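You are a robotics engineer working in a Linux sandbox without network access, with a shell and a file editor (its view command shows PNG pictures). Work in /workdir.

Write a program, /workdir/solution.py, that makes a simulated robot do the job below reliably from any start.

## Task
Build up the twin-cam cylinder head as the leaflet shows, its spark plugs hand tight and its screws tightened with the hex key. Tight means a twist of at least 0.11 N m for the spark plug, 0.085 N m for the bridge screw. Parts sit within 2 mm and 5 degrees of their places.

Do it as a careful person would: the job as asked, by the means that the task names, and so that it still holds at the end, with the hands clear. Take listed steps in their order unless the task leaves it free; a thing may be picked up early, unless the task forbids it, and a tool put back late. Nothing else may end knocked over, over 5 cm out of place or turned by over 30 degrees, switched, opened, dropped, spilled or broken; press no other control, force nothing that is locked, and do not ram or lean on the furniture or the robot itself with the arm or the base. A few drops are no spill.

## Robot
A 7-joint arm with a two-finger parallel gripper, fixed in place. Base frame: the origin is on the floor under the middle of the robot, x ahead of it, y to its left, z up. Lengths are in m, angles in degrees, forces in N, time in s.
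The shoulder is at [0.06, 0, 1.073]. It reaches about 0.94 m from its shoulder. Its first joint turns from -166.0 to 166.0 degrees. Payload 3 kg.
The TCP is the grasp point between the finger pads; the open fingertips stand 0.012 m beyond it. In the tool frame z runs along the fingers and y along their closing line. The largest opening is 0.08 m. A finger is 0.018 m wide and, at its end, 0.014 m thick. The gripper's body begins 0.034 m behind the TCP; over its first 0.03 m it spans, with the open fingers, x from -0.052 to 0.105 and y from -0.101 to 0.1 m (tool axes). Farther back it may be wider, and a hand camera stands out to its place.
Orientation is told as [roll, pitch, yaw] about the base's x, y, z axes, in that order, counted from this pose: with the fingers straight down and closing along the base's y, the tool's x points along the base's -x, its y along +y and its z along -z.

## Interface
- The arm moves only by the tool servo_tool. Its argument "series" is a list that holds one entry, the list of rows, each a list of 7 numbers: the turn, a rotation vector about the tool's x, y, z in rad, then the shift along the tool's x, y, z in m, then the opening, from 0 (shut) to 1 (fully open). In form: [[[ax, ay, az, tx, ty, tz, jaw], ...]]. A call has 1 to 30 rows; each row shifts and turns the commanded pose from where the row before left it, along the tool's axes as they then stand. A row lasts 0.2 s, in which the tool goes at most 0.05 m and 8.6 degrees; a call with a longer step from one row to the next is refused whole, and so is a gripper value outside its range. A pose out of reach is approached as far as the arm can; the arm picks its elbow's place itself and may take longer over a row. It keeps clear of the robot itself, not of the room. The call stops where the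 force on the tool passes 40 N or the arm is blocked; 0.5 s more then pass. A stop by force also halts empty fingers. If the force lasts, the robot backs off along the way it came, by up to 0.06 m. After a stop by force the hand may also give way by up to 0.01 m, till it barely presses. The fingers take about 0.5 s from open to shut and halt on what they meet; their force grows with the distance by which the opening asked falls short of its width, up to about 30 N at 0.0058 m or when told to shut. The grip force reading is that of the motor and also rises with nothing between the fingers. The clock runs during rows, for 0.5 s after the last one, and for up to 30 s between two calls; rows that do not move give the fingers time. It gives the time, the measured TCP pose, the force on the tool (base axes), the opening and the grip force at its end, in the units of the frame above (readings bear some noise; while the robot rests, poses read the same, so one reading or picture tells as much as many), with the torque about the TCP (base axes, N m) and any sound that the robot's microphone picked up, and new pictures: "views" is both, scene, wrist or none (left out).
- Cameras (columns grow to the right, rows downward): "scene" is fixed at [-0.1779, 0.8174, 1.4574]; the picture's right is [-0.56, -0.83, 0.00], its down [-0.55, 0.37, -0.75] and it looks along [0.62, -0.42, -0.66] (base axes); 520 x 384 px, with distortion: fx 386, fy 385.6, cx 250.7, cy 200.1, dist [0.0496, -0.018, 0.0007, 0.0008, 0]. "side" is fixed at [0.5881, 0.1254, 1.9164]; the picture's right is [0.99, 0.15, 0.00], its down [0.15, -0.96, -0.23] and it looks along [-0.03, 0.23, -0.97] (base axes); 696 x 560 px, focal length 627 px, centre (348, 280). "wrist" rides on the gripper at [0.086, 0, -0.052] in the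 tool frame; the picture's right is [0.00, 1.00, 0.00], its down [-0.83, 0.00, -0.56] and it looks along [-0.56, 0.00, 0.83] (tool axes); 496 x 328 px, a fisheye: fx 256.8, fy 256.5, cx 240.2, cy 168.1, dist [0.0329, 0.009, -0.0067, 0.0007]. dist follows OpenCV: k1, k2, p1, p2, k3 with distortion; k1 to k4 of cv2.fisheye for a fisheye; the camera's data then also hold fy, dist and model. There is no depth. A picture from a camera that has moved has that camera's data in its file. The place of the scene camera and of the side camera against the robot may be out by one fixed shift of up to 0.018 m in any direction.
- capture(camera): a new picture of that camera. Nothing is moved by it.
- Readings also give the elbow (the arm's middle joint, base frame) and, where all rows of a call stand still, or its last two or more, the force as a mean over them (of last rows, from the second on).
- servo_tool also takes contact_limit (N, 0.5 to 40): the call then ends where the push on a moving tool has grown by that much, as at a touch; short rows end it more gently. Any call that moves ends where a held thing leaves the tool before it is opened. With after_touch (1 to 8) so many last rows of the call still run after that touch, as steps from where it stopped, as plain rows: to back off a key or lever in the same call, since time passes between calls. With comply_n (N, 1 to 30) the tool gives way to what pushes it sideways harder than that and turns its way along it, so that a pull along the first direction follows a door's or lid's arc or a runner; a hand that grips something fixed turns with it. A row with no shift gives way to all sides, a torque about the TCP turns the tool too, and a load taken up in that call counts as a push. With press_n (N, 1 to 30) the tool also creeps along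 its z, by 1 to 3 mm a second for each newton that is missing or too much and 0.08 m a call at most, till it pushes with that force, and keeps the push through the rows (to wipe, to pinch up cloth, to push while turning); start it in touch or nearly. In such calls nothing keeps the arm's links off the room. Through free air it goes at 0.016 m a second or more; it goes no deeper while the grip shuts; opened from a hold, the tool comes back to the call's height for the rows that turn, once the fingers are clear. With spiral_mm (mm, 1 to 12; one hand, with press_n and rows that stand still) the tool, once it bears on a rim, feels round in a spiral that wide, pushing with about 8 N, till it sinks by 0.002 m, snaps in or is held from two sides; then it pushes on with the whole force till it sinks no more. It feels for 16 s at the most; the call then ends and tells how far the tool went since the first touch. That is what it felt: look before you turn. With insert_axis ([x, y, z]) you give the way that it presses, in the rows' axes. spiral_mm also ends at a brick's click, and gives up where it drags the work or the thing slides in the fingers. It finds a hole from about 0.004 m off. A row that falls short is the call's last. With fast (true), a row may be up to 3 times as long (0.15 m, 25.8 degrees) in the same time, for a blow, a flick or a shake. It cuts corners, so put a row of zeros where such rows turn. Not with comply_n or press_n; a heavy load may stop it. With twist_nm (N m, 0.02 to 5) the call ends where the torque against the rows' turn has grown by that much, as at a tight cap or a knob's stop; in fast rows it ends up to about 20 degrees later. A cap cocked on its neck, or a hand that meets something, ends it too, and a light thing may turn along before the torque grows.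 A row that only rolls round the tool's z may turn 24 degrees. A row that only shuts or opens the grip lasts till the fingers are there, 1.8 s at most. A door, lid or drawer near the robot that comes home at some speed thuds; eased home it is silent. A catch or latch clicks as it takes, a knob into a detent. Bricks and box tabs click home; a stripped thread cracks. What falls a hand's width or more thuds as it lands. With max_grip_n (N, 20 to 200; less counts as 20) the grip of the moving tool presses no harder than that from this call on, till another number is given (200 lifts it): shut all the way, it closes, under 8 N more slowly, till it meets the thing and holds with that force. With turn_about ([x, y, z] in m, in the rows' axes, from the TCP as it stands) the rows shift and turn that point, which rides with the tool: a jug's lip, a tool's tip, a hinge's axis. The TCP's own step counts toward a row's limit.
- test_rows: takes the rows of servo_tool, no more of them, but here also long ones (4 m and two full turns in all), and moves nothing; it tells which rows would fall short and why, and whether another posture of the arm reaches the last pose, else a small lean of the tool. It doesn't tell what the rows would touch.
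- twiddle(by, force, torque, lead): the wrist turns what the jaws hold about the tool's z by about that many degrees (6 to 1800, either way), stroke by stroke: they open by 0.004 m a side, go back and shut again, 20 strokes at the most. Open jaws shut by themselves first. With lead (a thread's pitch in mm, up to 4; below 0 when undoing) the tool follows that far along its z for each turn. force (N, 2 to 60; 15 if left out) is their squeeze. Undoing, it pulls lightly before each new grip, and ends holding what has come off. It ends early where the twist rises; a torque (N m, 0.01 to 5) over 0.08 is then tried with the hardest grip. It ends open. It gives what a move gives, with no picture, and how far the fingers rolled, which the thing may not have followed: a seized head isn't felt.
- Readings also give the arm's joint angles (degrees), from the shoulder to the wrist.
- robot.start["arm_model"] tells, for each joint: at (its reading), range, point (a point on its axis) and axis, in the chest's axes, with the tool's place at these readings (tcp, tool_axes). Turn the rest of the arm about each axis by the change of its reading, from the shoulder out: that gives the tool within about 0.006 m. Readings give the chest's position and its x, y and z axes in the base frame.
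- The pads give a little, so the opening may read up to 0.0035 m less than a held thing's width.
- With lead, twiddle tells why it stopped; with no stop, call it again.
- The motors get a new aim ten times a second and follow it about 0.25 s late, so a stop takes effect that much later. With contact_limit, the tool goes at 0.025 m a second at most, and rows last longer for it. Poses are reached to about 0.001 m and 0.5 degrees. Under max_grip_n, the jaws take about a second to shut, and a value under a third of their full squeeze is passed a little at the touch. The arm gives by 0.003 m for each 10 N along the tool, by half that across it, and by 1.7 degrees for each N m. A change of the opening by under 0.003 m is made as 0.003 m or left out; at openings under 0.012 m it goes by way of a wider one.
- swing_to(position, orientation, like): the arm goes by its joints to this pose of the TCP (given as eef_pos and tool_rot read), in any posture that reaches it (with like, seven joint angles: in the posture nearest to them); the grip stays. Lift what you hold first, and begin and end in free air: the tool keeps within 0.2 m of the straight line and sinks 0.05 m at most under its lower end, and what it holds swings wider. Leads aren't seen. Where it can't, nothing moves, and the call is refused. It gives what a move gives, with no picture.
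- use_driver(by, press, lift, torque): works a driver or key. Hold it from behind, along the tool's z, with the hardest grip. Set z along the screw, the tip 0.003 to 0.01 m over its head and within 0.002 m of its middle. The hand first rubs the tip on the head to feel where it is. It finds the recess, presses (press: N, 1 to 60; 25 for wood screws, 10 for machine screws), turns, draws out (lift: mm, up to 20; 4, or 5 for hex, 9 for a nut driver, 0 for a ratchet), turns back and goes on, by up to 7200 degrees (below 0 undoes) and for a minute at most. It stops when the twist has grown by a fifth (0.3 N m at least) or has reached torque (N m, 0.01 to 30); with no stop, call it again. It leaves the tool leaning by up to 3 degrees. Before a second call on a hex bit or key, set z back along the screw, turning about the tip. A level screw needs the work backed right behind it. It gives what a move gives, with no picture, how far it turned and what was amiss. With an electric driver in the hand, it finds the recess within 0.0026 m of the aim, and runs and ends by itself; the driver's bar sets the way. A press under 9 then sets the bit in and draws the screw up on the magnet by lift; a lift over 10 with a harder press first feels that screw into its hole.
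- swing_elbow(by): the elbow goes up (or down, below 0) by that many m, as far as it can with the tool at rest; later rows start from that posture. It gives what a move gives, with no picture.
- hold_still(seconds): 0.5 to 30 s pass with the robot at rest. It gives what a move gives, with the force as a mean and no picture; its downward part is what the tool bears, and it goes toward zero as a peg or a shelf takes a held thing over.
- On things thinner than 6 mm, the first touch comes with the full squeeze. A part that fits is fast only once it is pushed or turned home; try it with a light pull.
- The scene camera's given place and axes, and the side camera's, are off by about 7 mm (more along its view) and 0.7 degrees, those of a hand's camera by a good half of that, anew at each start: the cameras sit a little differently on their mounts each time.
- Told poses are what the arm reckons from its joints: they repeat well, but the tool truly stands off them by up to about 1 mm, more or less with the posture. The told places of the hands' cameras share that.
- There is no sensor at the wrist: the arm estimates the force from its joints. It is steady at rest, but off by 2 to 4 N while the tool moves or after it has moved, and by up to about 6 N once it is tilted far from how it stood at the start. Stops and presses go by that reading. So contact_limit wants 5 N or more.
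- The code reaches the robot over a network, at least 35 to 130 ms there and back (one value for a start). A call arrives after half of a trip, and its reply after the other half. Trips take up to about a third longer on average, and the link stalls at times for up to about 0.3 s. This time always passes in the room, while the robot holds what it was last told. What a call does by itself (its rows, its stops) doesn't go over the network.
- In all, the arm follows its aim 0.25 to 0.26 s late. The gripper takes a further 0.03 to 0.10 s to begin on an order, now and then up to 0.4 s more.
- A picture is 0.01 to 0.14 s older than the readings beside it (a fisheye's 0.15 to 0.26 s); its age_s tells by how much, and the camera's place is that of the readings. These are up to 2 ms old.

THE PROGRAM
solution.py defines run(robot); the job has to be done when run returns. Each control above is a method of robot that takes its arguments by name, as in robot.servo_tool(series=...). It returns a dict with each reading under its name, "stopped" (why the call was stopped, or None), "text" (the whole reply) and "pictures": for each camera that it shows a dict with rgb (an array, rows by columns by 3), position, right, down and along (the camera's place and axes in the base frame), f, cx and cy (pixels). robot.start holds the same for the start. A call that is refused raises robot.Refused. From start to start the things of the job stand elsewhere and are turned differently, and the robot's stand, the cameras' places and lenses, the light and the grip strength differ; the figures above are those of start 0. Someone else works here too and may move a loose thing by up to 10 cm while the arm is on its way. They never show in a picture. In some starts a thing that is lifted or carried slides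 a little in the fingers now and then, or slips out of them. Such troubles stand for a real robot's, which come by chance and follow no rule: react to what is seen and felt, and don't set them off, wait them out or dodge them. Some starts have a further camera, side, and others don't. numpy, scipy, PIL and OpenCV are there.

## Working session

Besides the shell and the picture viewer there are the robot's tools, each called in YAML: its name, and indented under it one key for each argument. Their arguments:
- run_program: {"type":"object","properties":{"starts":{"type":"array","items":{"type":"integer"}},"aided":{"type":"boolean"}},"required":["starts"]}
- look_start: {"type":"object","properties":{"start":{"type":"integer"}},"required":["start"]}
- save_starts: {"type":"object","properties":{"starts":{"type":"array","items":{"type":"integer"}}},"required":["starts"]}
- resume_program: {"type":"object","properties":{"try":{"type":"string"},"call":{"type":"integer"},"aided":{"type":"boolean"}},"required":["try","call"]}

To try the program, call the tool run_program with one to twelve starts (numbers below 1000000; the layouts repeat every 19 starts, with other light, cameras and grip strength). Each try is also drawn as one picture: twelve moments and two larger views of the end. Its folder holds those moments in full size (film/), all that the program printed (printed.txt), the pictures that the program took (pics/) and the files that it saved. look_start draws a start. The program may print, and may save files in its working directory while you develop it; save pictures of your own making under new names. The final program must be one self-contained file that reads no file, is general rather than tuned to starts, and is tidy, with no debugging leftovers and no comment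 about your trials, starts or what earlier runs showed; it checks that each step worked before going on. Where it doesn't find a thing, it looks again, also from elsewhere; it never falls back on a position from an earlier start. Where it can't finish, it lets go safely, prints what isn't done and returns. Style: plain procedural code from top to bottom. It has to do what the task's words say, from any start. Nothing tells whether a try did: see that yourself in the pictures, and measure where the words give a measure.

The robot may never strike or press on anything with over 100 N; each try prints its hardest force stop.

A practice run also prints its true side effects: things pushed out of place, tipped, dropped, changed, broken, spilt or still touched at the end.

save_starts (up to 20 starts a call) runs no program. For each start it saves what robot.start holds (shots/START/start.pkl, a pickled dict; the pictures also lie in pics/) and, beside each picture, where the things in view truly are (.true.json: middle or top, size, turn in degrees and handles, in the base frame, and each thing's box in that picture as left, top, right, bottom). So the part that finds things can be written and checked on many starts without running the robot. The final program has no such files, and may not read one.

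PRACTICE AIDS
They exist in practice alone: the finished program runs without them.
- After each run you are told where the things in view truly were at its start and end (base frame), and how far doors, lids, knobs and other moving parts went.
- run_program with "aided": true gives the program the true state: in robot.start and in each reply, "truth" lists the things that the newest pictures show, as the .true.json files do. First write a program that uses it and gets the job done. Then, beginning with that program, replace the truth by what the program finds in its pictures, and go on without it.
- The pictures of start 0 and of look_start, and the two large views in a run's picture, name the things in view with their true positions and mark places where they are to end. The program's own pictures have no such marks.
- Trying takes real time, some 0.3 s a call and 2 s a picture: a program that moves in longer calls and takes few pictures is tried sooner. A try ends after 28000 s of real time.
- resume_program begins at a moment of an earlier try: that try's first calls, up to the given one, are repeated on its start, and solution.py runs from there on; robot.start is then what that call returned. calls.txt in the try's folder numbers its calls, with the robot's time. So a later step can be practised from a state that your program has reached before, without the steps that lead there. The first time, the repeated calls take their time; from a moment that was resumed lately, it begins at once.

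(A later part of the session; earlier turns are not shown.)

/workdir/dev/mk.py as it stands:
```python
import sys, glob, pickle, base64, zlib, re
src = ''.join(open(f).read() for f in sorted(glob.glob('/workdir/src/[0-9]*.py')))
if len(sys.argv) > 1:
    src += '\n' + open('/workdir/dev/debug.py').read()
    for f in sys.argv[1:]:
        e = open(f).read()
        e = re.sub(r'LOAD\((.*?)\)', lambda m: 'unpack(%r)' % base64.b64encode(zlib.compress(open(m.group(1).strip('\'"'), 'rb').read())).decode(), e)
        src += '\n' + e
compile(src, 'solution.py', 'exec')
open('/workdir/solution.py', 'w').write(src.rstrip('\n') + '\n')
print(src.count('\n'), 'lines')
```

run_program:
  starts: [212,213,214,215,216,217,218,219,220,221,222,223]

```text
start 212: the program ran to its end; ended at 2628 s after 693 calls; force stops 1, the hardest at 40 N; side effects: none; picture: runs/040_start212/film.png
truly, at the start (base frame, m): large tappet middle [0.527, 0.426, 0.752], turned -138.0 degrees; large tappet middle [0.495, 0.291, 0.752], turned 83.0 degrees; large tappet middle [0.531, 0.23, 0.752], turned 154.0 degrees; large tappet middle [0.539, 0.355, 0.752], turned -178.0 degrees; small tappet middle [0.469, 0.191, 0.752], turned 174.0 degrees; small tappet middle [0.689, 0.407, 0.752], turned -86.0 degrees; small tappet middle [0.42, 0.192, 0.752], turned -83.0 degrees; small tappet middle [0.541, 0.495, 0.752], turned 117.0 degrees; inlet camshaft middle [0.49, 0.039, 0.759], turned 88.0 degrees; exhaust camshaft middle [0.761, 0.251, 0.776], turned -103.0 degrees; bearing bridge middle [0.676, -0.292, 0.749], turned -105.0 degrees; bearing bridge middle [0.726, -0.226, 0.749], turned 78.0 degrees; spark plug middle [0.545, -0.041, 0.75], turned -19.0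 degrees; spark plug middle [0.599, -0.194, 0.75], turned 7.0 degrees; bridge screw middle [0.429, -0.112, 0.744], turned -172.0 degrees; bridge screw middle [0.667, -0.143, 0.744], turned 104.0 degrees
truly, at the end (base frame, m): large tappet middle [0.703, -0.025, 0.819], turned -68.0 degrees; large tappet middle [0.703, 0.059, 0.819], turned -17.0 degrees; large tappet middle [0.703, 0.024, 0.819], turned -37.0 degrees; large tappet middle [0.703, -0.059, 0.819], turned 52.0 degrees; small tappet middle [0.617, -0.025, 0.819], turned -167.0 degrees; small tappet middle [0.617, -0.06, 0.819], turned 84.0 degrees; small tappet middle [0.617, 0.025, 0.819], turned 126.0 degrees; small tappet middle [0.617, 0.059, 0.819], turned 89.0 degrees; inlet camshaft middle [0.703, 0.013, 0.844], turned -90.0 degrees; exhaust camshaft middle [0.617, 0.008, 0.844], turned -90.0 degrees; bearing bridge middle [0.66, -0.088, 0.853], turned -90.0 degrees; bearing bridge middle [0.66, 0.088, 0.853], turned -90.0 degrees; spark plug middle [0.66, -0.042, 0.848], turned 58.0 degrees; spark plug middle [0.66, 0.042, 0.848], turned -123.0 degrees; bridge screw middle [0.596, 0.088, 0.853], turned -173.0 degrees; bridge screw middle [0.724, -0.088, 0.853], turned -169.0 degrees
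693 end t=2628 cpu=218

start 213: the program ran to its end; ended at 2688 s after 744 calls; force stops 0; side effects: none; picture: runs/040_start213/film.png
truly, at the start (base frame, m): large tappet middle [0.247, 0.514, 0.752], turned 118.0 degrees; large tappet middle [0.357, 0.166, 0.752], turned 91.0 degrees; large tappet middle [0.298, 0.244, 0.752], turned 130.0 degrees; large tappet middle [0.447, 0.033, 0.752], turned -43.0 degrees; small tappet middle [0.257, 0.335, 0.752], turned -64.0 degrees; small tappet middle [0.445, 0.281, 0.752], turned 146.0 degrees; small tappet middle [0.343, 0.373, 0.752], turned 21.0 degrees; small tappet middle [0.348, 0.268, 0.752], turned -93.0 degrees; inlet camshaft middle [0.509, 0.291, 0.759], turned -136.0 degrees; exhaust camshaft middle [0.473, 0.485, 0.776], turned -44.0 degrees; bearing bridge middle [0.579, -0.093, 0.749], turned -125.0 degrees; bearing bridge middle [0.804, 0.039, 0.749], turned -57.0 degrees; spark plug middle [0.905, -0.17, 0.75], turned 9.0 degrees; spark plug middle [0.538, 0.081, 0.75], turned -54.0 degrees; bridge screw middle [0.736, 0.265, 0.744], turned 17.0 degrees; bridge screw middle [0.76, 0.074, 0.744], turned -25.0 degrees
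truly, at the end (base frame, m): large tappet middle [0.597, 0.256, 0.819], turned -136.0 degrees; large tappet middle [0.656, 0.197, 0.819], turned -172.0 degrees; large tappet middle [0.681, 0.172, 0.819], turned -15.0 degrees; large tappet middle [0.621, 0.232, 0.819], turned -139.0 degrees; small tappet middle [0.561, 0.171, 0.819], turned 118.0 degrees; small tappet middle [0.62, 0.111, 0.819], turned -48.0 degrees; small tappet middle [0.595, 0.136, 0.819], turned 177.0 degrees; small tappet middle [0.536, 0.196, 0.819], turned -88.0 degrees; inlet camshaft middle [0.629, 0.223, 0.844], turned -45.0 degrees; exhaust camshaft middle [0.572, 0.159, 0.844], turned -45.0 degrees; bearing bridge middle [0.546, 0.246, 0.853], turned -45.0 degrees; bearing bridge middle [0.67, 0.122, 0.853], turned -45.0 degrees; spark plug middle [0.638, 0.154, 0.848], turned -20.0 degrees; spark plug middle [0.578, 0.214, 0.848], turned 67.0 degrees; bridge screw middle [0.625, 0.076, 0.853], turned -135.0 degrees; bridge screw middle [0.591, 0.291, 0.853], turned -62.0 degrees
744 end t=2688 cpu=306

start 214: the program ran to its end; ended at 2694 s after 690 calls; force stops 1, the hardest at 40 N; side effects: none; picture: runs/040_start214/film.png
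truly, at the start (base frame, m): large tappet middle [0.164, 0.689, 0.752], turned 18.0 degrees; large tappet middle [0.081, 0.703, 0.752], turned -157.0 degrees; large tappet middle [0.141, 0.765, 0.752], turned 60.0 degrees; large tappet middle [0.161, 0.573, 0.752], turned -133.0 degrees; small tappet middle [0.322, 0.38, 0.752], turned 39.0 degrees; small tappet middle [0.273, 0.588, 0.752], turned -98.0 degrees; small tappet middle [0.038, 0.665, 0.752], turned 115.0 degrees; small tappet middle [0.242, 0.524, 0.752], turned -25.0 degrees; inlet camshaft middle [0.279, 0.753, 0.776], turned -56.0 degrees; exhaust camshaft middle [0.349, 0.793, 0.776], turned -56.0 degrees; bearing bridge middle [0.626, 0.398, 0.749], turned -30.0 degrees; bearing bridge middle [0.665, 0.252, 0.749], turned -121.0 degrees; spark plug middle [0.734, 0.438, 0.75], turned 53.0 degrees; spark plug middle [0.416, 0.361, 0.75], turned 75.0 degrees; bridge screw middle [0.346, 0.622, 0.744], turned -177.0 degrees; bridge screw middle [0.292, 0.491, 0.744], turned -155.0 degrees
truly, at the end (base frame, m): large tappet middle [0.539, 0.526, 0.819], turned 96.0 degrees; large tappet middle [0.455, 0.61, 0.819], turned -41.0 degrees; large tappet middle [0.514, 0.551, 0.819], turned 29.0 degrees; large tappet middle [0.48, 0.585, 0.819], turned -68.0 degrees; small tappet middle [0.394, 0.549, 0.819], turned -126.0 degrees; small tappet middle [0.478, 0.465, 0.819], turned -13.0 degrees; small tappet middle [0.419, 0.524, 0.819], turned 89.0 degrees; small tappet middle [0.453, 0.49, 0.819], turned -131.0 degrees; inlet camshaft middle [0.487, 0.578, 0.844], turned -45.0 degrees; exhaust camshaft middle [0.431, 0.513, 0.844], turned -45.0 degrees; bearing bridge middle [0.405, 0.599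, 0.853], turned 135.0 degrees; bearing bridge middle [0.529, 0.475, 0.853], turned -46.0 degrees; spark plug middle [0.496, 0.508, 0.848], turned -176.0 degrees; spark plug middle [0.437, 0.567, 0.848], turned 44.0 degrees; bridge screw middle [0.574, 0.52, 0.853], turned -155.0 degrees; bridge screw middle [0.45, 0.645, 0.853], turned -57.0 degrees
690 end t=2694 cpu=250

start 215: the program ran to its end; ended at 2998 s after 1040 calls; force stops 1, the hardest at 85 N; side effects: none; picture: runs/040_start215/film.png
truly, at the start (base frame, m): large tappet middle [-0.003, 0.774, 0.752], turned 58.0 degrees; large tappet middle [0.0, 0.614, 0.752], turned -48.0 degrees; large tappet middle [0.116, 0.53, 0.752], turned -3.0 degrees; large tappet middle [0.289, 0.369, 0.752], turned 97.0 degrees; small tappet middle [0.17, 0.468, 0.752], turned 35.0 degrees; small tappet middle [0.009, 0.519, 0.752], turned -141.0 degrees; small tappet middle [0.063, 0.727, 0.752], turned 97.0 degrees; small tappet middle [0.096, 0.469, 0.752], turned -155.0 degrees; inlet camshaft middle [0.527, 0.562, 0.759], turned 138.0 degrees; exhaust camshaft middle [0.327, 0.736, 0.758], turned -48.0 degrees; bearing bridge middle [0.543, 0.304, 0.749], turned 59.0 degrees; bearing bridge middle [0.479, 0.268, 0.749], turned -137.0 degrees; spark plug middle [0.45, 0.093, 0.75], turned -143.0 degrees; spark plug middle [0.675, 0.094, 0.75], turned -111.0 degrees; bridge screw middle [0.387, 0.354, 0.752], turned -36.0 degrees; bridge screw middle [0.647, 0.437, 0.744], turned 22.0 degrees
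truly, at the end (base frame, m): large tappet middle [0.444, 0.48, 0.819], turned -87.0 degrees; large tappet middle [0.384, 0.54, 0.819], turned -144.0 degrees; large tappet middle [0.409, 0.514, 0.819], turned -108.0 degrees; large tappet middle [0.469, 0.455, 0.819], turned -148.0 degrees; small tappet middle [0.408, 0.395, 0.819], turned -130.0 degrees; small tappet middle [0.348, 0.454, 0.819], turned 107.0 degrees; small tappet middle [0.323, 0.479, 0.819], turned -149.0 degrees; small tappet middle [0.383, 0.419, 0.819], turned -57.0 degrees; inlet camshaft middle [0.416, 0.507, 0.844], turned -45.0 degrees; exhaust camshaft middle [0.36, 0.442, 0.844], turned -45.0 degrees; bearing bridge middle [0.334, 0.529, 0.854], turned 135.0 degrees; bearing bridge middle [0.458, 0.405, 0.854], turned -45.0 degrees; spark plug middle [0.366, 0.497, 0.848], turned -51.0 degrees; spark plug middle [0.426, 0.437, 0.848], turned -53.0 degrees; bridge screw middle [0.452, 0.425, 0.826], turned 131.0 degrees; bridge screw middle [0.413, 0.359, 0.859], turned -6.0 degrees
608 Trying again: the screw has slipped out of the fingers
680 Trying again: the screw lies where neither the hand nor the key gets at it
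701 Trying again: the screw lies where neither the hand nor the key gets at it
800 Trying again: the screw has slipped out of the fingers
978 Stopped: no screw is to be found
1040 Not done: screw, 1 not fitted and 3 not known to be tight
1040 end t=2998 cpu=722

start 216: the program ran to its end; ended at 2680 s after 683 calls; force stops 2, the hardest at 40 N; side effects: none; picture: runs/040_start216/film.png
truly, at the start (base frame, m): large tappet middle [0.68, 0.416, 0.752], turned 164.0 degrees; large tappet middle [0.34, 0.489, 0.752], turned -109.0 degrees; large tappet middle [0.285, 0.547, 0.752], turned 159.0 degrees; large tappet middle [0.265, 0.175, 0.752], turned -152.0 degrees; small tappet middle [0.313, 0.4, 0.752], turned -114.0 degrees; small tappet middle [0.447, 0.69, 0.752], turned 84.0 degrees; small tappet middle [0.286, 0.236, 0.752], turned 176.0 degrees; small tappet middle [0.271, 0.298, 0.752], turned -37.0 degrees; inlet camshaft middle [0.445, 0.49, 0.776], turned -101.0 degrees; exhaust camshaft middle [0.523, 0.469, 0.776], turned -101.0 degrees; bearing bridge middle [0.435, 0.04, 0.749], turned 109.0 degrees; bearing bridge middle [0.608, 0.203, 0.749], turned 170.0 degrees; spark plug middle [0.434, -0.114, 0.75], turned -127.0 degrees; spark plug middle [0.547, 0.058, 0.75], turned 134.0 degrees; bridge screw middle [0.318, 0.1, 0.744], turned -108.0 degrees; bridge screw middle [0.242, -0.248, 0.744], turned -168.0 degrees
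truly, at the end (base frame, m): large tappet middle [0.503, 0.175, 0.819], turned 151.0 degrees; large tappet middle [0.503, 0.224, 0.819], turned -49.0 degrees; large tappet middle [0.503, 0.26, 0.819], turned -171.0 degrees; large tappet middle [0.503, 0.141, 0.819], turned 108.0 degrees; small tappet middle [0.417, 0.26, 0.819], turned -56.0 degrees; small tappet middle [0.417, 0.225, 0.819], turned 19.0 degrees; small tappet middle [0.417, 0.14, 0.819], turned 67.0 degrees; small tappet middle [0.417, 0.176, 0.819], turned -15.0 degrees; inlet camshaft middle [0.503, 0.213, 0.844], turned -90.0 degrees; exhaust camshaft middle [0.417, 0.208, 0.844], turned -90.0 degrees; bearing bridge middle [0.46, 0.288, 0.853], turned -90.0 degrees; bearing bridge middle [0.46, 0.112, 0.853], turned -90.0 degrees; spark plug middle [0.46, 0.242, 0.848], turned 131.0 degrees; spark plug middle [0.46, 0.158, 0.848], turned -177.0 degrees; bridge screw middle [0.396, 0.112, 0.853], turned -70.0 degrees; bridge screw middle [0.524, 0.288, 0.853], turned -121.0 degrees
82 Trying again: the plug has slipped out of the fingers
460 Trying again: the arm did not get there: stopped in row 2: the held thing left the tool; the commanded pose is now the measured one
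683 end t=2680 cpu=218

start 217: the program ran to its end; ended at 2039 s after 708 calls; force stops 0; side effects: none; picture: runs/040_start217/film.png
truly, at the start (base frame, m): large tappet middle [0.178, 0.667, 0.752], turned 35.0 degrees; large tappet middle [0.231, 0.63, 0.752], turned 92.0 degrees; large tappet middle [0.1, 0.568, 0.752], turned 7.0 degrees; large tappet middle [0.001, 0.736, 0.752], turned -62.0 degrees; small tappet middle [0.089, 0.642, 0.752], turned -172.0 degrees; small tappet middle [0.181, 0.765, 0.752], turned -34.0 degrees; small tappet middle [0.038, 0.612, 0.752], turned 150.0 degrees; small tappet middle [0.151, 0.61, 0.752], turned -106.0 degrees; inlet camshaft middle [0.319, 0.398, 0.759], turned 152.0 degrees; exhaust camshaft middle [0.352, 0.807, 0.776], turned -49.0 degrees; bearing bridge middle [0.592, 0.396, 0.749], turned 141.0 degrees; bearing bridge middle [0.655, 0.563, 0.749], turned 47.0 degrees; spark plug middle [0.741, 0.166, 0.75], turned -162.0 degrees; spark plug middle [0.699, 0.423, 0.75], turned -61.0 degrees; bridge screw middle [0.596, 0.551, 0.749], turned 71.0 degrees; bridge screw middle [0.479, 0.33, 0.744], turned -78.0 degrees
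truly, at the end (base frame, m): large tappet middle [0.539, 0.525, 0.819], turned -141.0 degrees; large tappet middle [0.515, 0.55, 0.819], turned 56.0 degrees; large tappet middle [0.48, 0.585, 0.819], turned -130.0 degrees; large tappet middle [0.455, 0.61, 0.819], turned -118.0 degrees; small tappet middle [0.478, 0.465, 0.819], turned 75.0 degrees; small tappet middle [0.394, 0.549, 0.819], turned -80.0 degrees; small tappet middle [0.419, 0.525, 0.819], turned -45.0 degrees; small tappet middle [0.454, 0.49, 0.819], turned 60.0 degrees; inlet camshaft middle [0.307, 0.7, 0.763], turned -109.0 degrees; exhaust camshaft middle [0.366, 0.817, 0.776], turned -39.0 degrees; bearing bridge middle [0.592, 0.396, 0.749], turned 141.0 degrees; bearing bridge middle [0.655, 0.563, 0.749], turned 47.0 degrees; spark plug middle [0.437, 0.567, 0.848], turned -83.0 degrees; spark plug middle [0.496, 0.508, 0.848], turned -164.0 degrees; bridge screw middle [0.596, 0.551, 0.749], turned 71.0 degrees; bridge screw middle [0.479, 0.33, 0.744], turned -78.0 degrees
337 Trying again: the small tappet has slipped out of the fingers
514 Trying again: the inlet cam has slipped out of the fingers
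534 Trying again: the fingers met something on the way to the inlet cam
542 Trying again: the arm did not get there: stopped in row 2: the held thing left the tool; the commanded pose is now the measured one
617 Trying again: the arm did not get there: stopped in row 2: the held thing left the tool; the commanded pose is now the measured one
681 Trying again: the inlet cam does not go into its place
690 Trying again: the inlet cam has slipped out of the fingers
690 Stopped: a step failed again and again
691 Trying again: the inlet cam has slipped out of the fingers
708 Not done: inlet cam, 1 not fitted and 0 not known to be tight
708 Not done: exhaust cam, 1 not fitted and 0 not known to be tight
708 Not done: bridge, 2 not fitted and 0 not known to be tight
708 Not done: screw, 4 not fitted and 0 not known to be tight
708 end t=2039 cpu=280

start 218: the program ran to its end; ended at 2751 s after 805 calls; force stops 0; side effects: none; picture: runs/040_start218/film.png
truly, at the start (base frame, m): large tappet middle [0.91, 0.201, 0.752], turned -8.0 degrees; large tappet middle [0.492, 0.073, 0.752], turned -99.0 degrees; large tappet middle [0.577, 0.109, 0.752], turned 121.0 degrees; large tappet middle [0.493, -0.127, 0.752], turned 1.0 degrees; small tappet middle [0.585, 0.216, 0.752], turned 120.0 degrees; small tappet middle [0.577, -0.068, 0.752], turned 104.0 degrees; small tappet middle [0.551, 0.358, 0.752], turned 141.0 degrees; small tappet middle [0.782, 0.384, 0.752], turned 20.0 degrees; inlet camshaft middle [0.668, 0.062, 0.759], turned -4.0 degrees; exhaust camshaft middle [0.771, 0.217, 0.776], turned -90.0 degrees; bearing bridge middle [0.732, -0.271, 0.749], turned -80.0 degrees; bearing bridge middle [0.741, -0.359, 0.749],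 turned -108.0 degrees; spark plug middle [0.483, -0.322, 0.75], turned 29.0 degrees; spark plug middle [0.599, -0.251, 0.75], turned -115.0 degrees; bridge screw middle [0.704, -0.461, 0.744], turned -124.0 degrees; bridge screw middle [0.541, -0.539, 0.744], turned -126.0 degrees
truly, at the end (base frame, m): large tappet middle [0.753, -0.16, 0.819], turned 3.0 degrees; large tappet middle [0.753, -0.124, 0.819], turned -118.0 degrees; large tappet middle [0.753, -0.076, 0.819], turned -29.0 degrees; large tappet middle [0.753, -0.04, 0.819], turned 111.0 degrees; small tappet middle [0.667, -0.041, 0.819], turned 141.0 degrees; small tappet middle [0.667, -0.124, 0.819], turned 73.0 degrees; small tappet middle [0.667, -0.075, 0.819], turned 71.0 degrees; small tappet middle [0.667, -0.159, 0.819], turned 140.0 degrees; inlet camshaft middle [0.753, -0.087, 0.844], turned -90.0 degrees; exhaust camshaft middle [0.667, -0.092, 0.844], turned -90.0 degrees; bearing bridge middle [0.71, -0.188, 0.853], turned -89.0 degrees; bearing bridge middle [0.71, -0.012, 0.853], turned 90.0 degrees; spark plug middle [0.71, -0.058, 0.848], turned -15.0 degrees; spark plug middle [0.71, -0.142, 0.848], turned 154.0 degrees; bridge screw middle [0.646, -0.188, 0.853], turned -145.0 degrees; bridge screw middle [0.646, -0.012, 0.853], turned -179.0 degrees
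686 Trying again: the key has not stayed in the block
805 end t=2751 cpu=227

start 219: the program ran to its end; ended at 3009 s after 1056 calls; force stops 0; side effects: none; picture: runs/040_start219/film.png
truly, at the start (base frame, m): large tappet middle [0.908, 0.156, 0.752], turned -150.0 degrees; large tappet middle [0.661, 0.338, 0.752], turned 156.0 degrees; large tappet middle [0.576, 0.028, 0.752], turned -129.0 degrees; large tappet middle [0.54, -0.09, 0.752], turned 99.0 degrees; small tappet middle [0.487, 0.097, 0.752], turned 34.0 degrees; small tappet middle [0.559, -0.026, 0.752], turned 169.0 degrees; small tappet middle [0.572, 0.091, 0.752], turned -32.0 degrees; small tappet middle [0.539, 0.215, 0.752], turned 82.0 degrees; inlet camshaft middle [0.671, 0.163, 0.776], turned -74.0 degrees; exhaust camshaft middle [0.749, 0.18, 0.776], turned -74.0 degrees; bearing bridge middle [0.816, -0.252, 0.749], turned -104.0 degrees; bearing bridge middle [0.76, -0.333, 0.749], turned -64.0 degrees; spark plug middle [0.641, -0.293, 0.75], turned 2.0 degrees; spark plug middle [0.584, -0.19, 0.75], turned -23.0 degrees; bridge screw middle [0.597, -0.586, 0.744], turned -122.0 degrees; bridge screw middle [0.709, -0.259, 0.744], turned -62.0 degrees
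truly, at the end (base frame, m): large tappet middle [0.753, -0.159, 0.819], turned -69.0 degrees; large tappet middle [0.753, -0.041, 0.819], turned 145.0 degrees; large tappet middle [0.753, -0.076, 0.819], turned 42.0 degrees; large tappet middle [0.753, -0.124, 0.819], turned 117.0 degrees; small tappet middle [0.667, -0.041, 0.819], turned 18.0 degrees; small tappet middle [0.667, -0.075, 0.819], turned -32.0 degrees; small tappet middle [0.667, -0.159, 0.819], turned 123.0 degrees; small tappet middle [0.667, -0.124, 0.819], turned -139.0 degrees; inlet camshaft middle [0.753, -0.087, 0.844], turned -90.0 degrees; exhaust camshaft middle [0.667, -0.093, 0.844], turned -90.0 degrees; bearing bridge middle [0.71, -0.188, 0.854], turned -90.0 degrees; bearing bridge middle [0.71, -0.012, 0.854], turned 90.0 degrees; spark plug middle [0.71, -0.058, 0.848], turned -8.0 degrees; spark plug middle [0.71, -0.142, 0.848], turned 171.0 degrees; bridge screw middle [0.646, -0.188, 0.859], turned -85.0 degrees; bridge screw middle [0.774, -0.188, 0.859], turned 20.0 degrees
155 Trying again: the large tappet has slipped out of the fingers
228 Trying again: the arm did not get there: stopped in row 2: the held thing left the tool; the commanded pose is now the measured one
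319 Trying again: the small tappet has slipped out of the fingers
527 Trying again: the key has slipped out of the fingers
716 Trying again: the arm did not get there: stopped in row 2: the held thing left the tool; the commanded pose is now the measured one
821 Trying again: the screw has slipped out of the fingers
949 Stopped: no key is to be found
1037 Stopped: no key is to be found
1056 Not done: screw, 0 not fitted and 4 not known to be tight
1056 Not done: the key is not known to be back in its stand
1056 end t=3009 cpu=413

start 220: the program ran to its end; ended at 2405 s after 813 calls; force stops 0; side effects: none; picture: runs/040_start220/film.png
truly, at the start (base frame, m): large tappet middle [0.372, 0.333, 0.752], turned -62.0 degrees; large tappet middle [0.12, 0.493, 0.752], turned 177.0 degrees; large tappet middle [0.127, 0.662, 0.752], turned -102.0 degrees; large tappet middle [0.281, 0.471, 0.752], turned -101.0 degrees; small tappet middle [0.18, 0.517, 0.752], turned -17.0 degrees; small tappet middle [0.5, 0.606, 0.752], turned -177.0 degrees; small tappet middle [0.228, 0.439, 0.752], turned 95.0 degrees; small tappet middle [0.396, 0.257, 0.752], turned 3.0 degrees; inlet camshaft middle [0.302, 0.561, 0.776], turned -51.0 degrees; exhaust camshaft middle [0.368, 0.607, 0.776], turned -51.0 degrees; bearing bridge middle [0.713, 0.324, 0.749], turned -19.0 degrees; bearing bridge middle [0.812, 0.265, 0.749], turned 110.0 degrees; spark plug middle [0.448, 0.202, 0.75], turned -81.0 degrees; spark plug middle [0.513, 0.243, 0.75], turned -118.0 degrees; bridge screw middle [0.426, 0.3, 0.744], turned -89.0 degrees; bridge screw middle [0.792, 0.006, 0.744], turned -178.0 degrees
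truly, at the end (base frame, m): large tappet middle [0.585, 0.409, 0.819], turned -107.0 degrees; large tappet middle [0.526, 0.469, 0.819], turned -108.0 degrees; large tappet middle [0.55, 0.444, 0.819], turned -17.0 degrees; large tappet middle [0.61, 0.384, 0.819], turned -165.0 degrees; small tappet middle [0.549, 0.324, 0.819], turned -83.0 degrees; small tappet middle [0.524, 0.348, 0.819], turned -22.0 degrees; small tappet middle [0.489, 0.383, 0.819], turned -92.0 degrees; small tappet middle [0.465, 0.408, 0.819], turned -130.0 degrees; inlet camshaft middle [0.558, 0.436, 0.844], turned -45.0 degrees; exhaust camshaft middle [0.502, 0.371, 0.844], turned -45.0 degrees; bearing bridge middle [0.6, 0.333, 0.854], turned -45.0 degrees; bearing bridge middle [0.475, 0.458, 0.854], turned -44.0 degrees; spark plug middle [0.508, 0.426, 0.848], turned -71.0 degrees; spark plug middle [0.567, 0.366, 0.848], turned -142.0 degrees; bridge screw middle [0.645, 0.379, 0.859], turned -100.0 degrees; bridge screw middle [0.52, 0.503, 0.854], turned 44.0 degrees
599 Trying again: the key has slipped out of the fingers
704 Stopped: no key is to be found
794 Stopped: no key is to be found
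813 Not done: screw, 0 not fitted and 4 not known to be tight
813 Not done: the key is not known to be back in its stand
813 end t=2405 cpu=245

start 221: the program ran to its end; ended at 2400 s after 667 calls; force stops 1, the hardest at 40 N; side effects: none; picture: runs/040_start221/film.png
truly, at the start (base frame, m): large tappet middle [0.216, 0.418, 0.752], turned 61.0 degrees; large tappet middle [0.179, 0.554, 0.752], turned 26.0 degrees; large tappet middle [0.153, 0.638, 0.752], turned -10.0 degrees; large tappet middle [0.616, 0.522, 0.752], turned -113.0 degrees; small tappet middle [0.303, 0.416, 0.752], turned -176.0 degrees; small tappet middle [0.323, 0.323, 0.752], turned -178.0 degrees; small tappet middle [0.53, 0.617, 0.752], turned -99.0 degrees; small tappet middle [0.29, 0.477, 0.752], turned 169.0 degrees; inlet camshaft middle [0.322, 0.574, 0.776], turned -52.0 degrees; exhaust camshaft middle [0.389, 0.618, 0.776], turned -52.0 degrees; bearing bridge middle [0.692, 0.426, 0.749], turned -154.0 degrees; bearing bridge middle [0.535, 0.09, 0.749], turned 57.0 degrees; spark plug middle [0.64, 0.316, 0.752], turned -83.0 degrees; spark plug middle [0.467, 0.181, 0.75], turned 142.0 degrees; bridge screw middle [0.4, 0.331, 0.744], turned -152.0 degrees; bridge screw middle [0.632, -0.03, 0.744], turned -89.0 degrees
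truly, at the end (base frame, m): large tappet middle [0.526, 0.469, 0.819], turned 44.0 degrees; large tappet middle [0.585, 0.409, 0.819], turned -158.0 degrees; large tappet middle [0.55, 0.444, 0.819], turned 75.0 degrees; large tappet middle [0.61, 0.384, 0.819], turned 132.0 degrees; small tappet middle [0.49, 0.383, 0.819], turned -72.0 degrees; small tappet middle [0.465, 0.408, 0.819], turned -144.0 degrees; small tappet middle [0.524, 0.348, 0.819], turned 65.0 degrees; small tappet middle [0.549, 0.323, 0.819], turned -57.0 degrees; inlet camshaft middle [0.558, 0.436, 0.844], turned -45.0 degrees; exhaust camshaft middle [0.501, 0.371, 0.844], turned -45.0 degrees; bearing bridge middle [0.6, 0.334, 0.853], turned -45.0 degrees; bearing bridge middle [0.475, 0.458, 0.853], turned 135.0 degrees; spark plug middle [0.567, 0.366, 0.848], turned -142.0 degrees; spark plug middle [0.508, 0.426, 0.848], turned 65.0 degrees; bridge screw middle [0.645, 0.379, 0.853], turned 132.0 degrees; bridge screw middle [0.43, 0.413, 0.853], turned -100.0 degrees
87 Trying again: the arm did not get there: stopped in row 2: the held thing left the tool; the commanded pose is now the measured one
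667 end t=2400 cpu=260

start 222: the program ran to its end; ended at 2654 s after 903 calls; force stops 1, the hardest at 81 N; side effects: none; picture: runs/040_start222/film.png
truly, at the start (base frame, m): large tappet middle [0.49, 0.507, 0.752], turned 161.0 degrees; large tappet middle [0.156, 0.441, 0.752], turned -132.0 degrees; large tappet middle [0.272, 0.236, 0.752], turned -39.0 degrees; large tappet middle [0.066, 0.529, 0.752], turned -6.0 degrees; small tappet middle [-0.006, 0.488, 0.752], turned -30.0 degrees; small tappet middle [0.288, 0.652, 0.752], turned 153.0 degrees; small tappet middle [0.27, 0.352, 0.752], turned -64.0 degrees; small tappet middle [0.186, 0.322, 0.752], turned 42.0 degrees; inlet camshaft middle [0.196, 0.508, 0.776], turned -42.0 degrees; exhaust camshaft middle [0.253, 0.564, 0.776], turned -42.0 degrees; bearing bridge middle [0.6, 0.164, 0.749], turned 7.0 degrees; bearing bridge middle [0.763, 0.197, 0.749], turned 9.0 degrees; spark plug middle [0.376, 0.13, 0.75], turned 29.0 degrees; spark plug middle [0.512, -0.039, 0.75], turned 42.0 degrees; bridge screw middle [0.403, 0.174, 0.744], turned -170.0 degrees; bridge screw middle [0.667, 0.102, 0.744], turned 83.0 degrees
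truly, at the end (base frame, m): large tappet middle [0.539, 0.314, 0.819], turned 106.0 degrees; large tappet middle [0.48, 0.373, 0.819], turned 14.0 degrees; large tappet middle [0.515, 0.338, 0.819], turned 35.0 degrees; large tappet middle [0.455, 0.398, 0.819], turned -75.0 degrees; small tappet middle [0.394, 0.337, 0.819], turned 46.0 degrees; small tappet middle [0.419, 0.312, 0.819], turned -112.0 degrees; small tappet middle [0.454, 0.278, 0.819], turned -29.0 degrees; small tappet middle [0.479, 0.253, 0.819], turned -80.0 degrees; inlet camshaft middle [0.487, 0.366, 0.844], turned -45.0 degrees; exhaust camshaft middle [0.431, 0.3, 0.844], turned -45.0 degrees; bearing bridge middle [0.404, 0.388, 0.854], turned 135.0 degrees; bearing bridge middle [0.529, 0.263, 0.854], turned -45.0 degrees; spark plug middle [0.437, 0.355, 0.848], turned -70.0 degrees; spark plug middle [0.496, 0.296, 0.848], turned -145.0 degrees; bridge screw middle [0.45, 0.433, 0.859], turned -2.0 degrees; bridge screw middle [0.354, 0.354, 0.853], turned -65.0 degrees
486 Trying again: the screw has slipped out of the fingers
839 Stopped: no screw is to be found
903 Not done: screw, 1 not fitted and 3 not known to be tight
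903 end t=2654 cpu=404

start 223: the program ran to its end; ended at 2465 s after 650 calls; force stops 0; side effects: none; picture: runs/040_start223/film.png
truly, at the start (base frame, m): large tappet middle [0.392, 0.581, 0.752], turned 96.0 degrees; large tappet middle [0.35, 0.314, 0.752], turned 71.0 degrees; large tappet middle [0.341, 0.741, 0.752], turned -120.0 degrees; large tappet middle [0.339, 0.528, 0.752], turned 64.0 degrees; small tappet middle [0.404, 0.7, 0.752], turned -10.0 degrees; small tappet middle [0.704, 0.561, 0.752], turned 20.0 degrees; small tappet middle [0.383, 0.419, 0.752], turned 115.0 degrees; small tappet middle [0.355, 0.625, 0.752], turned -1.0 degrees; inlet camshaft middle [0.532, 0.618, 0.776], turned -85.0 degrees; exhaust camshaft middle [0.612, 0.619, 0.776], turned -85.0 degrees; bearing bridge middle [0.394, -0.196, 0.749], turned 85.0 degrees; bearing bridge middle [0.701, -0.012, 0.749], turned 163.0 degrees; spark plug middle [0.619, 0.112, 0.75], turned -174.0 degrees; spark plug middle [0.387, 0.211, 0.75], turned 90.0 degrees; bridge screw middle [0.718, 0.235, 0.744], turned 21.0 degrees; bridge screw middle [0.481, 0.137, 0.744], turned -171.0 degrees
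truly, at the end (base frame, m): large tappet middle [0.603, 0.36, 0.819], turned 145.0 degrees; large tappet middle [0.603, 0.276, 0.819], turned 110.0 degrees; large tappet middle [0.603, 0.241, 0.819], turned -20.0 degrees; large tappet middle [0.603, 0.324, 0.819], turned 34.0 degrees; small tappet middle [0.517, 0.276, 0.819], turned 30.0 degrees; small tappet middle [0.517, 0.24, 0.819], turned 61.0 degrees; small tappet middle [0.517, 0.325, 0.819], turned 5.0 degrees; small tappet middle [0.517, 0.36, 0.819], turned 125.0 degrees; inlet camshaft middle [0.603, 0.313, 0.844], turned -90.0 degrees; exhaust camshaft middle [0.517, 0.308, 0.844], turned -90.0 degrees; bearing bridge middle [0.56, 0.212, 0.853], turned -90.0 degrees; bearing bridge middle [0.56, 0.388, 0.853], turned -90.0 degrees; spark plug middle [0.56, 0.342, 0.848], turned -120.0 degrees; spark plug middle [0.56, 0.258, 0.848], turned 161.0 degrees; bridge screw middle [0.624, 0.212, 0.853], turned -162.0 degrees; bridge screw middle [0.624, 0.388, 0.853], turned -107.0 degrees
650 end t=2465 cpu=192
```

```bash
cd /workdir; python3 dev/mk.py; W=190 dev/lg 040_start220 560 720 'forget\|recover' | cut -c1-190 | head -70; echo; W=190 dev/lg 040_start219 500 560 'forget\|recover' | head -40
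```

```text
2388 lines
 560 1546 insert <96.5 56.9 59.1|-0.63 0.53 -0.57> 0.0108
 562 1552 gauge -> 0 cam562 held-nominal [ 0.8 0. -0.7]
 567 1560 lower -> 9.997e-05 <95.6 57.3 59.5|-0.63 0.52 -0.57> off [-0.2 0. 0.1]
 570 1564 refit -> 0.8519 screw<87.4 64.6 22.0|0 0 1> [cam570] 
 570 1564 sits -> True 
 570 1564 tighten_screw screw<-88.0 -64.0 20.7|0 0 1> 135
 570 1564 hold_key screw<-88.0 -64.0 20.7|0 0 1>
 570 1564 best_pick -> {cost=0.05002 thing=key<386.2 48.4 30.5|0 0.01 1> number=0 tool=<386.2 48.5 33.5|0 -0.01 -1> way=} 
 570 1564 approach key<386.2 48.4 30.5|0 0.01 1> <386.2 48.5 33.5|0 -0.01 -1> 0.0235 
 572 1571 refit -> 0.8208 key<385.7 48.4 30.6|0 0.01 1> [cam572] 
 575 1577 lower -> 0.0007307 <386.1 48.8 34.4|0 -0.01 -1> off [ 0.5 -0. 0.7]
 576 1578 grasp -> None grip(use 0 w 16) n0 open 16.4
 579 1587 gauge -> 0.0004755 cam579 held-nominal [0.3 0. 0.4]
 585 1649 * use_driver <-88.5 -63.9 159.1|0 0 -1> turned: 0.0 | stopped: the bit has found no recess
 586 1652 tighten_screw -> False 
 586 1652 tighten_screw screw<-88.0 64.0 20.7|0 0 1> 135
 586 1652 hold_key screw<-88.0 64.0 20.7|0 0 1>
 588 1656 gauge -> 0.002071 cam588 held-nominal [ 0.4 -0.1 3.3]
 594 1726 * use_driver <-87.9 63.8 166.4|0 -0.01 -1> turned: 582.0
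 595 1783 * use_driver <-88.4 62.3 168.0|0 -0.01 -1> turned: 565.0
 596 1843 * use_driver <-89.0 62.6 170.3|0.01 -0.01 -1> turned: 303.0
 597 1871 * use_driver <-88.6 59.7 173.2|0.01 -0.01 -1> turned: 263.0 | stopped: it turns freely and follows no thread
 598 1875 tighten_screw -> False 
 598 1875 tighten_screw screw<88.0 -64.0 20.7|0 0 1> 135
 598 1875 hold_key screw<88.0 -64.0 20.7|0 0 1>
 599 1878 * servo_tool <-7.6 -4.8 200.2|0.01 -0.01 -1> heard: thud | stopped in row 11: the held thing left the tool; the commanded pose is now the measured one
 599 1878 PRINT Trying again: the key has slipped out of the fingers
 600 1879 find_again key<-7.6 -5.2 -35.9|-0.01 0 1>
 600 1879 look_round [0.528 0.398 0.739] key<-7.6 -5.2 -35.9|-0.01 0 1>
 606 1898 refit -> 0.2815 key<84.7 198.8 -68.7|0 0.99 0.12> [cam604 cam606] 
 606 1898 refit -> 0.3041 key<84.7 198.7 -68.7|-0.01 1 0.06> [cam604 cam606] 
 606 1898 refit -> 0.2701 key<86.1 203.5 -73.8|0.05 1 0.05> [cam604 cam606] 
 606 1898 refit -> 0.2815 key<84.7 198.8 -68.7|0 0.99 0.12> [cam604 cam606] 
 606 1898 refit -> 0.3041 key<84.7 198.7 -68.7|-0.01 1 0.06> [cam604 cam606] 
 606 1898 refit -> 0.2701 key<86.1 203.5 -73.8|0.05 1 0.05> [cam604 cam606] 
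 606 1898 search -> None missing ['key']
 615 1918 refit -> 0.2955 key<86.1 202.7 -72.2|0.06 1 0.07> [cam615 cam613] 
 615 1918 refit -> 0.2843 key<86.1 202.7 -72.2|0.06 1 0.02> [cam615 cam613] 
 615 1918 refit -> 0.2715 key<86.5 203.2 -73.8|0.05 1 0.05> [cam615 cam613] 
 615 1918 refit -> 0.1103 key<109.4 212.8 -80.6|-0.38 0.91 -0.16> [cam615 cam613] 
 615 1918 refit -> 0.1055 key<111.0 209.7 -78.2|-0.33 0.93 -0.19> [cam615 cam613] 
 615 1918 refit -> 0.1632 key<106.3 216.4 -73.8|-0.47 0.88 0.05> [cam615 cam613] 
 615 1918 refit -> 0.2955 key<86.1 202.7 -72.2|0.06 1 0.07> [cam615 cam613] 
 615 1918 refit -> 0.2843 key<86.1 202.7 -72.2|0.06 1 0.02> [cam615 cam613] 
 615 1918 refit -> 0.2715 key<86.5 203.2 -73.8|0.05 1 0.05> [cam615 cam613] 
 615 1918 refit -> 0.1103 key<109.4 212.8 -80.6|-0.38 0.91 -0.16> [cam615 cam613] 
 615 1918 refit -> 0.1055 key<111.0 209.7 -78.2|-0.33 0.93 -0.19> [cam615 cam613] 
 615 1918 refit -> 0.1632 key<106.3 216.4 -73.8|-0.47 0.88 0.05> [cam615 cam613] 
 615 1918 search -> None missing ['key']
 615 1918 tighten_screw screw<88.0 -64.0 20.7|0 0 1> 135
 615 1918 hold_key screw<88.0 -64.0 20.7|0 0 1>
 615 1918 take_stock [[-0.17 0.27 ..] [-0.02 0.35 [0.42 0.25 -0.25 -0.42]] [0.12 0.27 ..]]
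 652 1996 refit -> 0.2801 key<86.3 202.5 -71.7|0.05 1 0.07> [cam648 cam646 cam644 cam650] 
 652 1996 refit -> 0.2718 key<86.2 202.7 -71.8|0.05 1 0.02> [cam648 cam646 cam644 cam650] 
 652 1996 refit -> 0.2633 key<85.8 203.1 -73.7|0.05 1 0.05> [cam648 cam646 cam644 cam650] 
 652 1996 refit -> 0.1267 key<65.8 215.1 -79.4|0.42 0.91 -0.01> [cam646 cam648 cam644 cam650] 
 652 1996 refit -> 0.1363 key<59.1 211.4 -72.0|0.34 0.94 0.02> [cam646 cam648 cam644 cam650] 
 652 1996 refit -> 0.1502 key<59.3 211.5 -73.7|0.31 0.95 0.05> [cam646 cam648 cam644 cam650] 
 652 1996 refit -> 0.1806 key<108.3 216.3 -74.8|-0.45 0.89 0> [cam648 cam646 cam644 cam650] 
 652 1996 refit -> 0.1303 key<110.9 207.5 -67.5|-0.47 0.88 0.10> [cam648 cam646 cam644 cam650] 
 652 1996 refit -> 0.1605 key<108.8 216.5 -73.7|-0.48 0.88 0.05> [cam648 cam646 cam644 cam650] 
 652 1996 refit -> 0.2801 key<86.3 202.5 -71.7|0.05 1 0.07> [cam648 cam646 cam644 cam650] 
 652 1996 refit -> 0.2718 key<86.2 202.7 -71.8|0.05 1 0.02> [cam648 cam646 cam644 cam650] 
 652 1996 refit -> 0.2633 key<85.8 203.1 -73.7|0.05 1 0.05> [cam648 cam646 cam644 cam650] 
 652 1996 refit -> 0.1267 key<65.8 215.1 -79.4|0.42 0.91 -0.01> [cam646 cam648 cam644 cam650] 
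 652 1996 refit -> 0.1363 key<59.1 211.4 -72.0|0.34 0.94 0.02> [cam646 cam648 cam644 cam650] 
 652 1996 refit -> 0.1502 key<59.3 211.5 -73.7|0.31 0.95 0.05> [cam646 cam648 cam644 cam650] 
 652 1996 refit -> 0.1806 key<108.3 216.3 -74.8|-0.45 0.89 0> [cam648 cam646 cam644 cam650] 
 652 1996 refit -> 0.1303 key<110.9 207.5 -67.5|-0.47 0.88 0.10> [cam648 cam646 cam644 cam650] 
 652 1996 refit -> 0.1605 key<108.8 216.5 -73.7|-0.48 0.88 0.05> [cam648 cam646 cam644 cam650] 

 503 1599 refit -> 0.859 small tappet<-168.7 -115.5 -58.4|-0.03 -0.02 -1> [cam501 cam499 cam503] 
 503 1599 refit -> 0.8348 small tappet<-168.8 -115.7 -58.2|0 0 -1> [cam501 cam499 cam503] 
 503 1599 FOUND small tappet<-168.8 -115.7 -58.2|0 0 -1> 
 503 1599 best_pick -> {cost=28.94 thing=small tappet<-168.8 -115.7 -58.2|0 0 -1> number=19 tool=<-169.6 -116.7 -64.5|0.27 0.32 -0.91> way=} 
 505 1606 gauge -> 3.474e-05 cam505 held-nominal [ 2.7 -0.3 -2.4]
 505 1606 plan_stroke -> {gain=0.08792 thing=small tappet<-168.8 -115.7 -58.2|0 0 -1> tools=[<-171.4 -95.9 21.9|-0.01 0.01 -1> <-171.4 -143.9 21.9|-0.01 0.01 -1>] step=<-101.6 -750.1 -822.2|
 507 1622 lower -> 0.001443 <-172.4 -96.0 23.3|-0.01 0.01 -1> off [-0.1 1. 1.4]
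 509 1628 find_again small tappet<-168.9 -156.3 -58.2|0 0 -1>
 509 1628 look_round [0.553 0.068 0.752] small tappet<-168.9 -156.3 -58.2|0 0 -1>
 515 1644 refit -> 0.7949 small tappet<-166.6 -160.4 -58.3|-0.05 -0.01 -1> [cam511 cam515 cam513] 
 515 1644 refit -> 0.8261 small tappet<-166.6 -160.3 -58.4|-0.05 -0.03 -1> [cam511 cam515 cam513] 
 515 1644 refit -> 0.7841 small tappet<-166.6 -160.4 -58.1|0 0 -1> [cam511 cam515 cam513] 
 515 1644 FOUND small tappet<-166.6 -160.4 -58.1|0 0 -1> 
 515 1644 best_pick -> {cost=28.94 thing=small tappet<-166.6 -160.4 -58.1|0 0 -1> number=19 tool=<-167.4 -161.4 -64.4|0.27 0.32 -0.91> way=} 
 518 1654 gauge -> 7.069e-05 cam518 held-nominal [ 2.7 -0.2 -2.4]
 518 1654 plan_stroke -> {gain=0.09687 thing=small tappet<-166.6 -160.4 -58.1|0 0 -1> tools=[<-178.7 -144.5 22.0|-0.01 0 -1> <-154.7 -186.1 22.0|-0.01 0 -1>] step=<-81.3 -744.7 -822.2|0 0 1>
 520 1669 lower -> 0.0009183 <-178.7 -144.1 22.9|-0.01 0 -1> off [ 0.4 -0. 0.9]
 522 1675 find_again small tappet<-146.4 -195.6 -58.1|0 0 -1>
 522 1675 look_round [0.514 0.045 0.752] small tappet<-146.4 -195.6 -58.1|0 0 -1>
 527 1690 * servo_tool <-83.5 -200.7 62.1|0.05 -0.04 -1> stopped in row 8: the held thing left the tool; the commanded pose is now the measured one
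 527 1690 PRINT Trying again: the key has slipped out of the fingers
 528 1691 find_again key<-82.1 -198.4 -36.0|-0.06 0.04 1>
 528 1691 look_round [ 0.509 -0.022 0.74 ] key<-82.1 -198.4 -36.0|-0.06 0.04 1>
 534 1711 refit -> 0.8515 small tappet<-137.5 -187.0 -58.6|-0.01 0 -1> [cam532 cam530 cam534] 
 534 1711 refit -> 0.887 small tappet<-137.3 -187.0 -58.1|0 0 -1> [cam532 cam530 cam534] 
 534 1711 FOUND small tappet<-137.3 -187.0 -58.1|0 0 -1> 
 534 1711 search -> None missing ['key']
 542 1728 search -> None missing ['key']
 542 1728 best_pick -> {cost=inf} 
 542 1728 best_pick -> {cost=31.27 thing=small tappet<-137.3 -187.0 -58.1|0 0 -1> number=19 tool=<-137.5 -185.7 -64.4|0.07 -0.42 -0.91> way=} 
 542 1728 approach small tappet<-137.3 -187.0 -58.1|0 0 -1> <-137.5 -185.7 -64.4|0.07 -0.42 -0.91> 0.033 
 545 1745 refit -> 0.7722 small tappet<-137.7 -186.9 -58.3|0 0 -1> [cam545] 
 548 1750 lower -> -6.391e-05 <-138.7 -184.7 -64.6|0.07 -0.42 -0.91> off [ 1. 0.7 -0.1]
 549 1752 grasp -> None grip(use 1 w 26) n19 open 25.1
 552 1761 lower -> -4.338e-06 <-229.5 -165.2 -60.5|0.69 0.07 -0.72> off [ 0. -0.3 -0. ]
 554 1764 find_again small tappet<-236.3 -164.7 -60.3|0.93 0 -0.37>
 554 1764 look_round [0.545 0.124 0.757] small tappet<-236.3 -164.7 -60.3|0.93 0 -0.37>
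 560 1781 refit -> 0.3439 key<-40.8 -171.9 -67.2|0.23 0.97 0.11> [cam556 cam558 cam560] 
 560 1781 refit -> 0.3324 key<-36.8 -170.8 -69.2|0.28 0.96 0.06> [cam556 cam558 cam560] 
 560 1781 refit -> 0.3597 key<-37.4 -171.9 -73.7|0.25 0.97 0.05> [cam556 cam558 cam560] 
```

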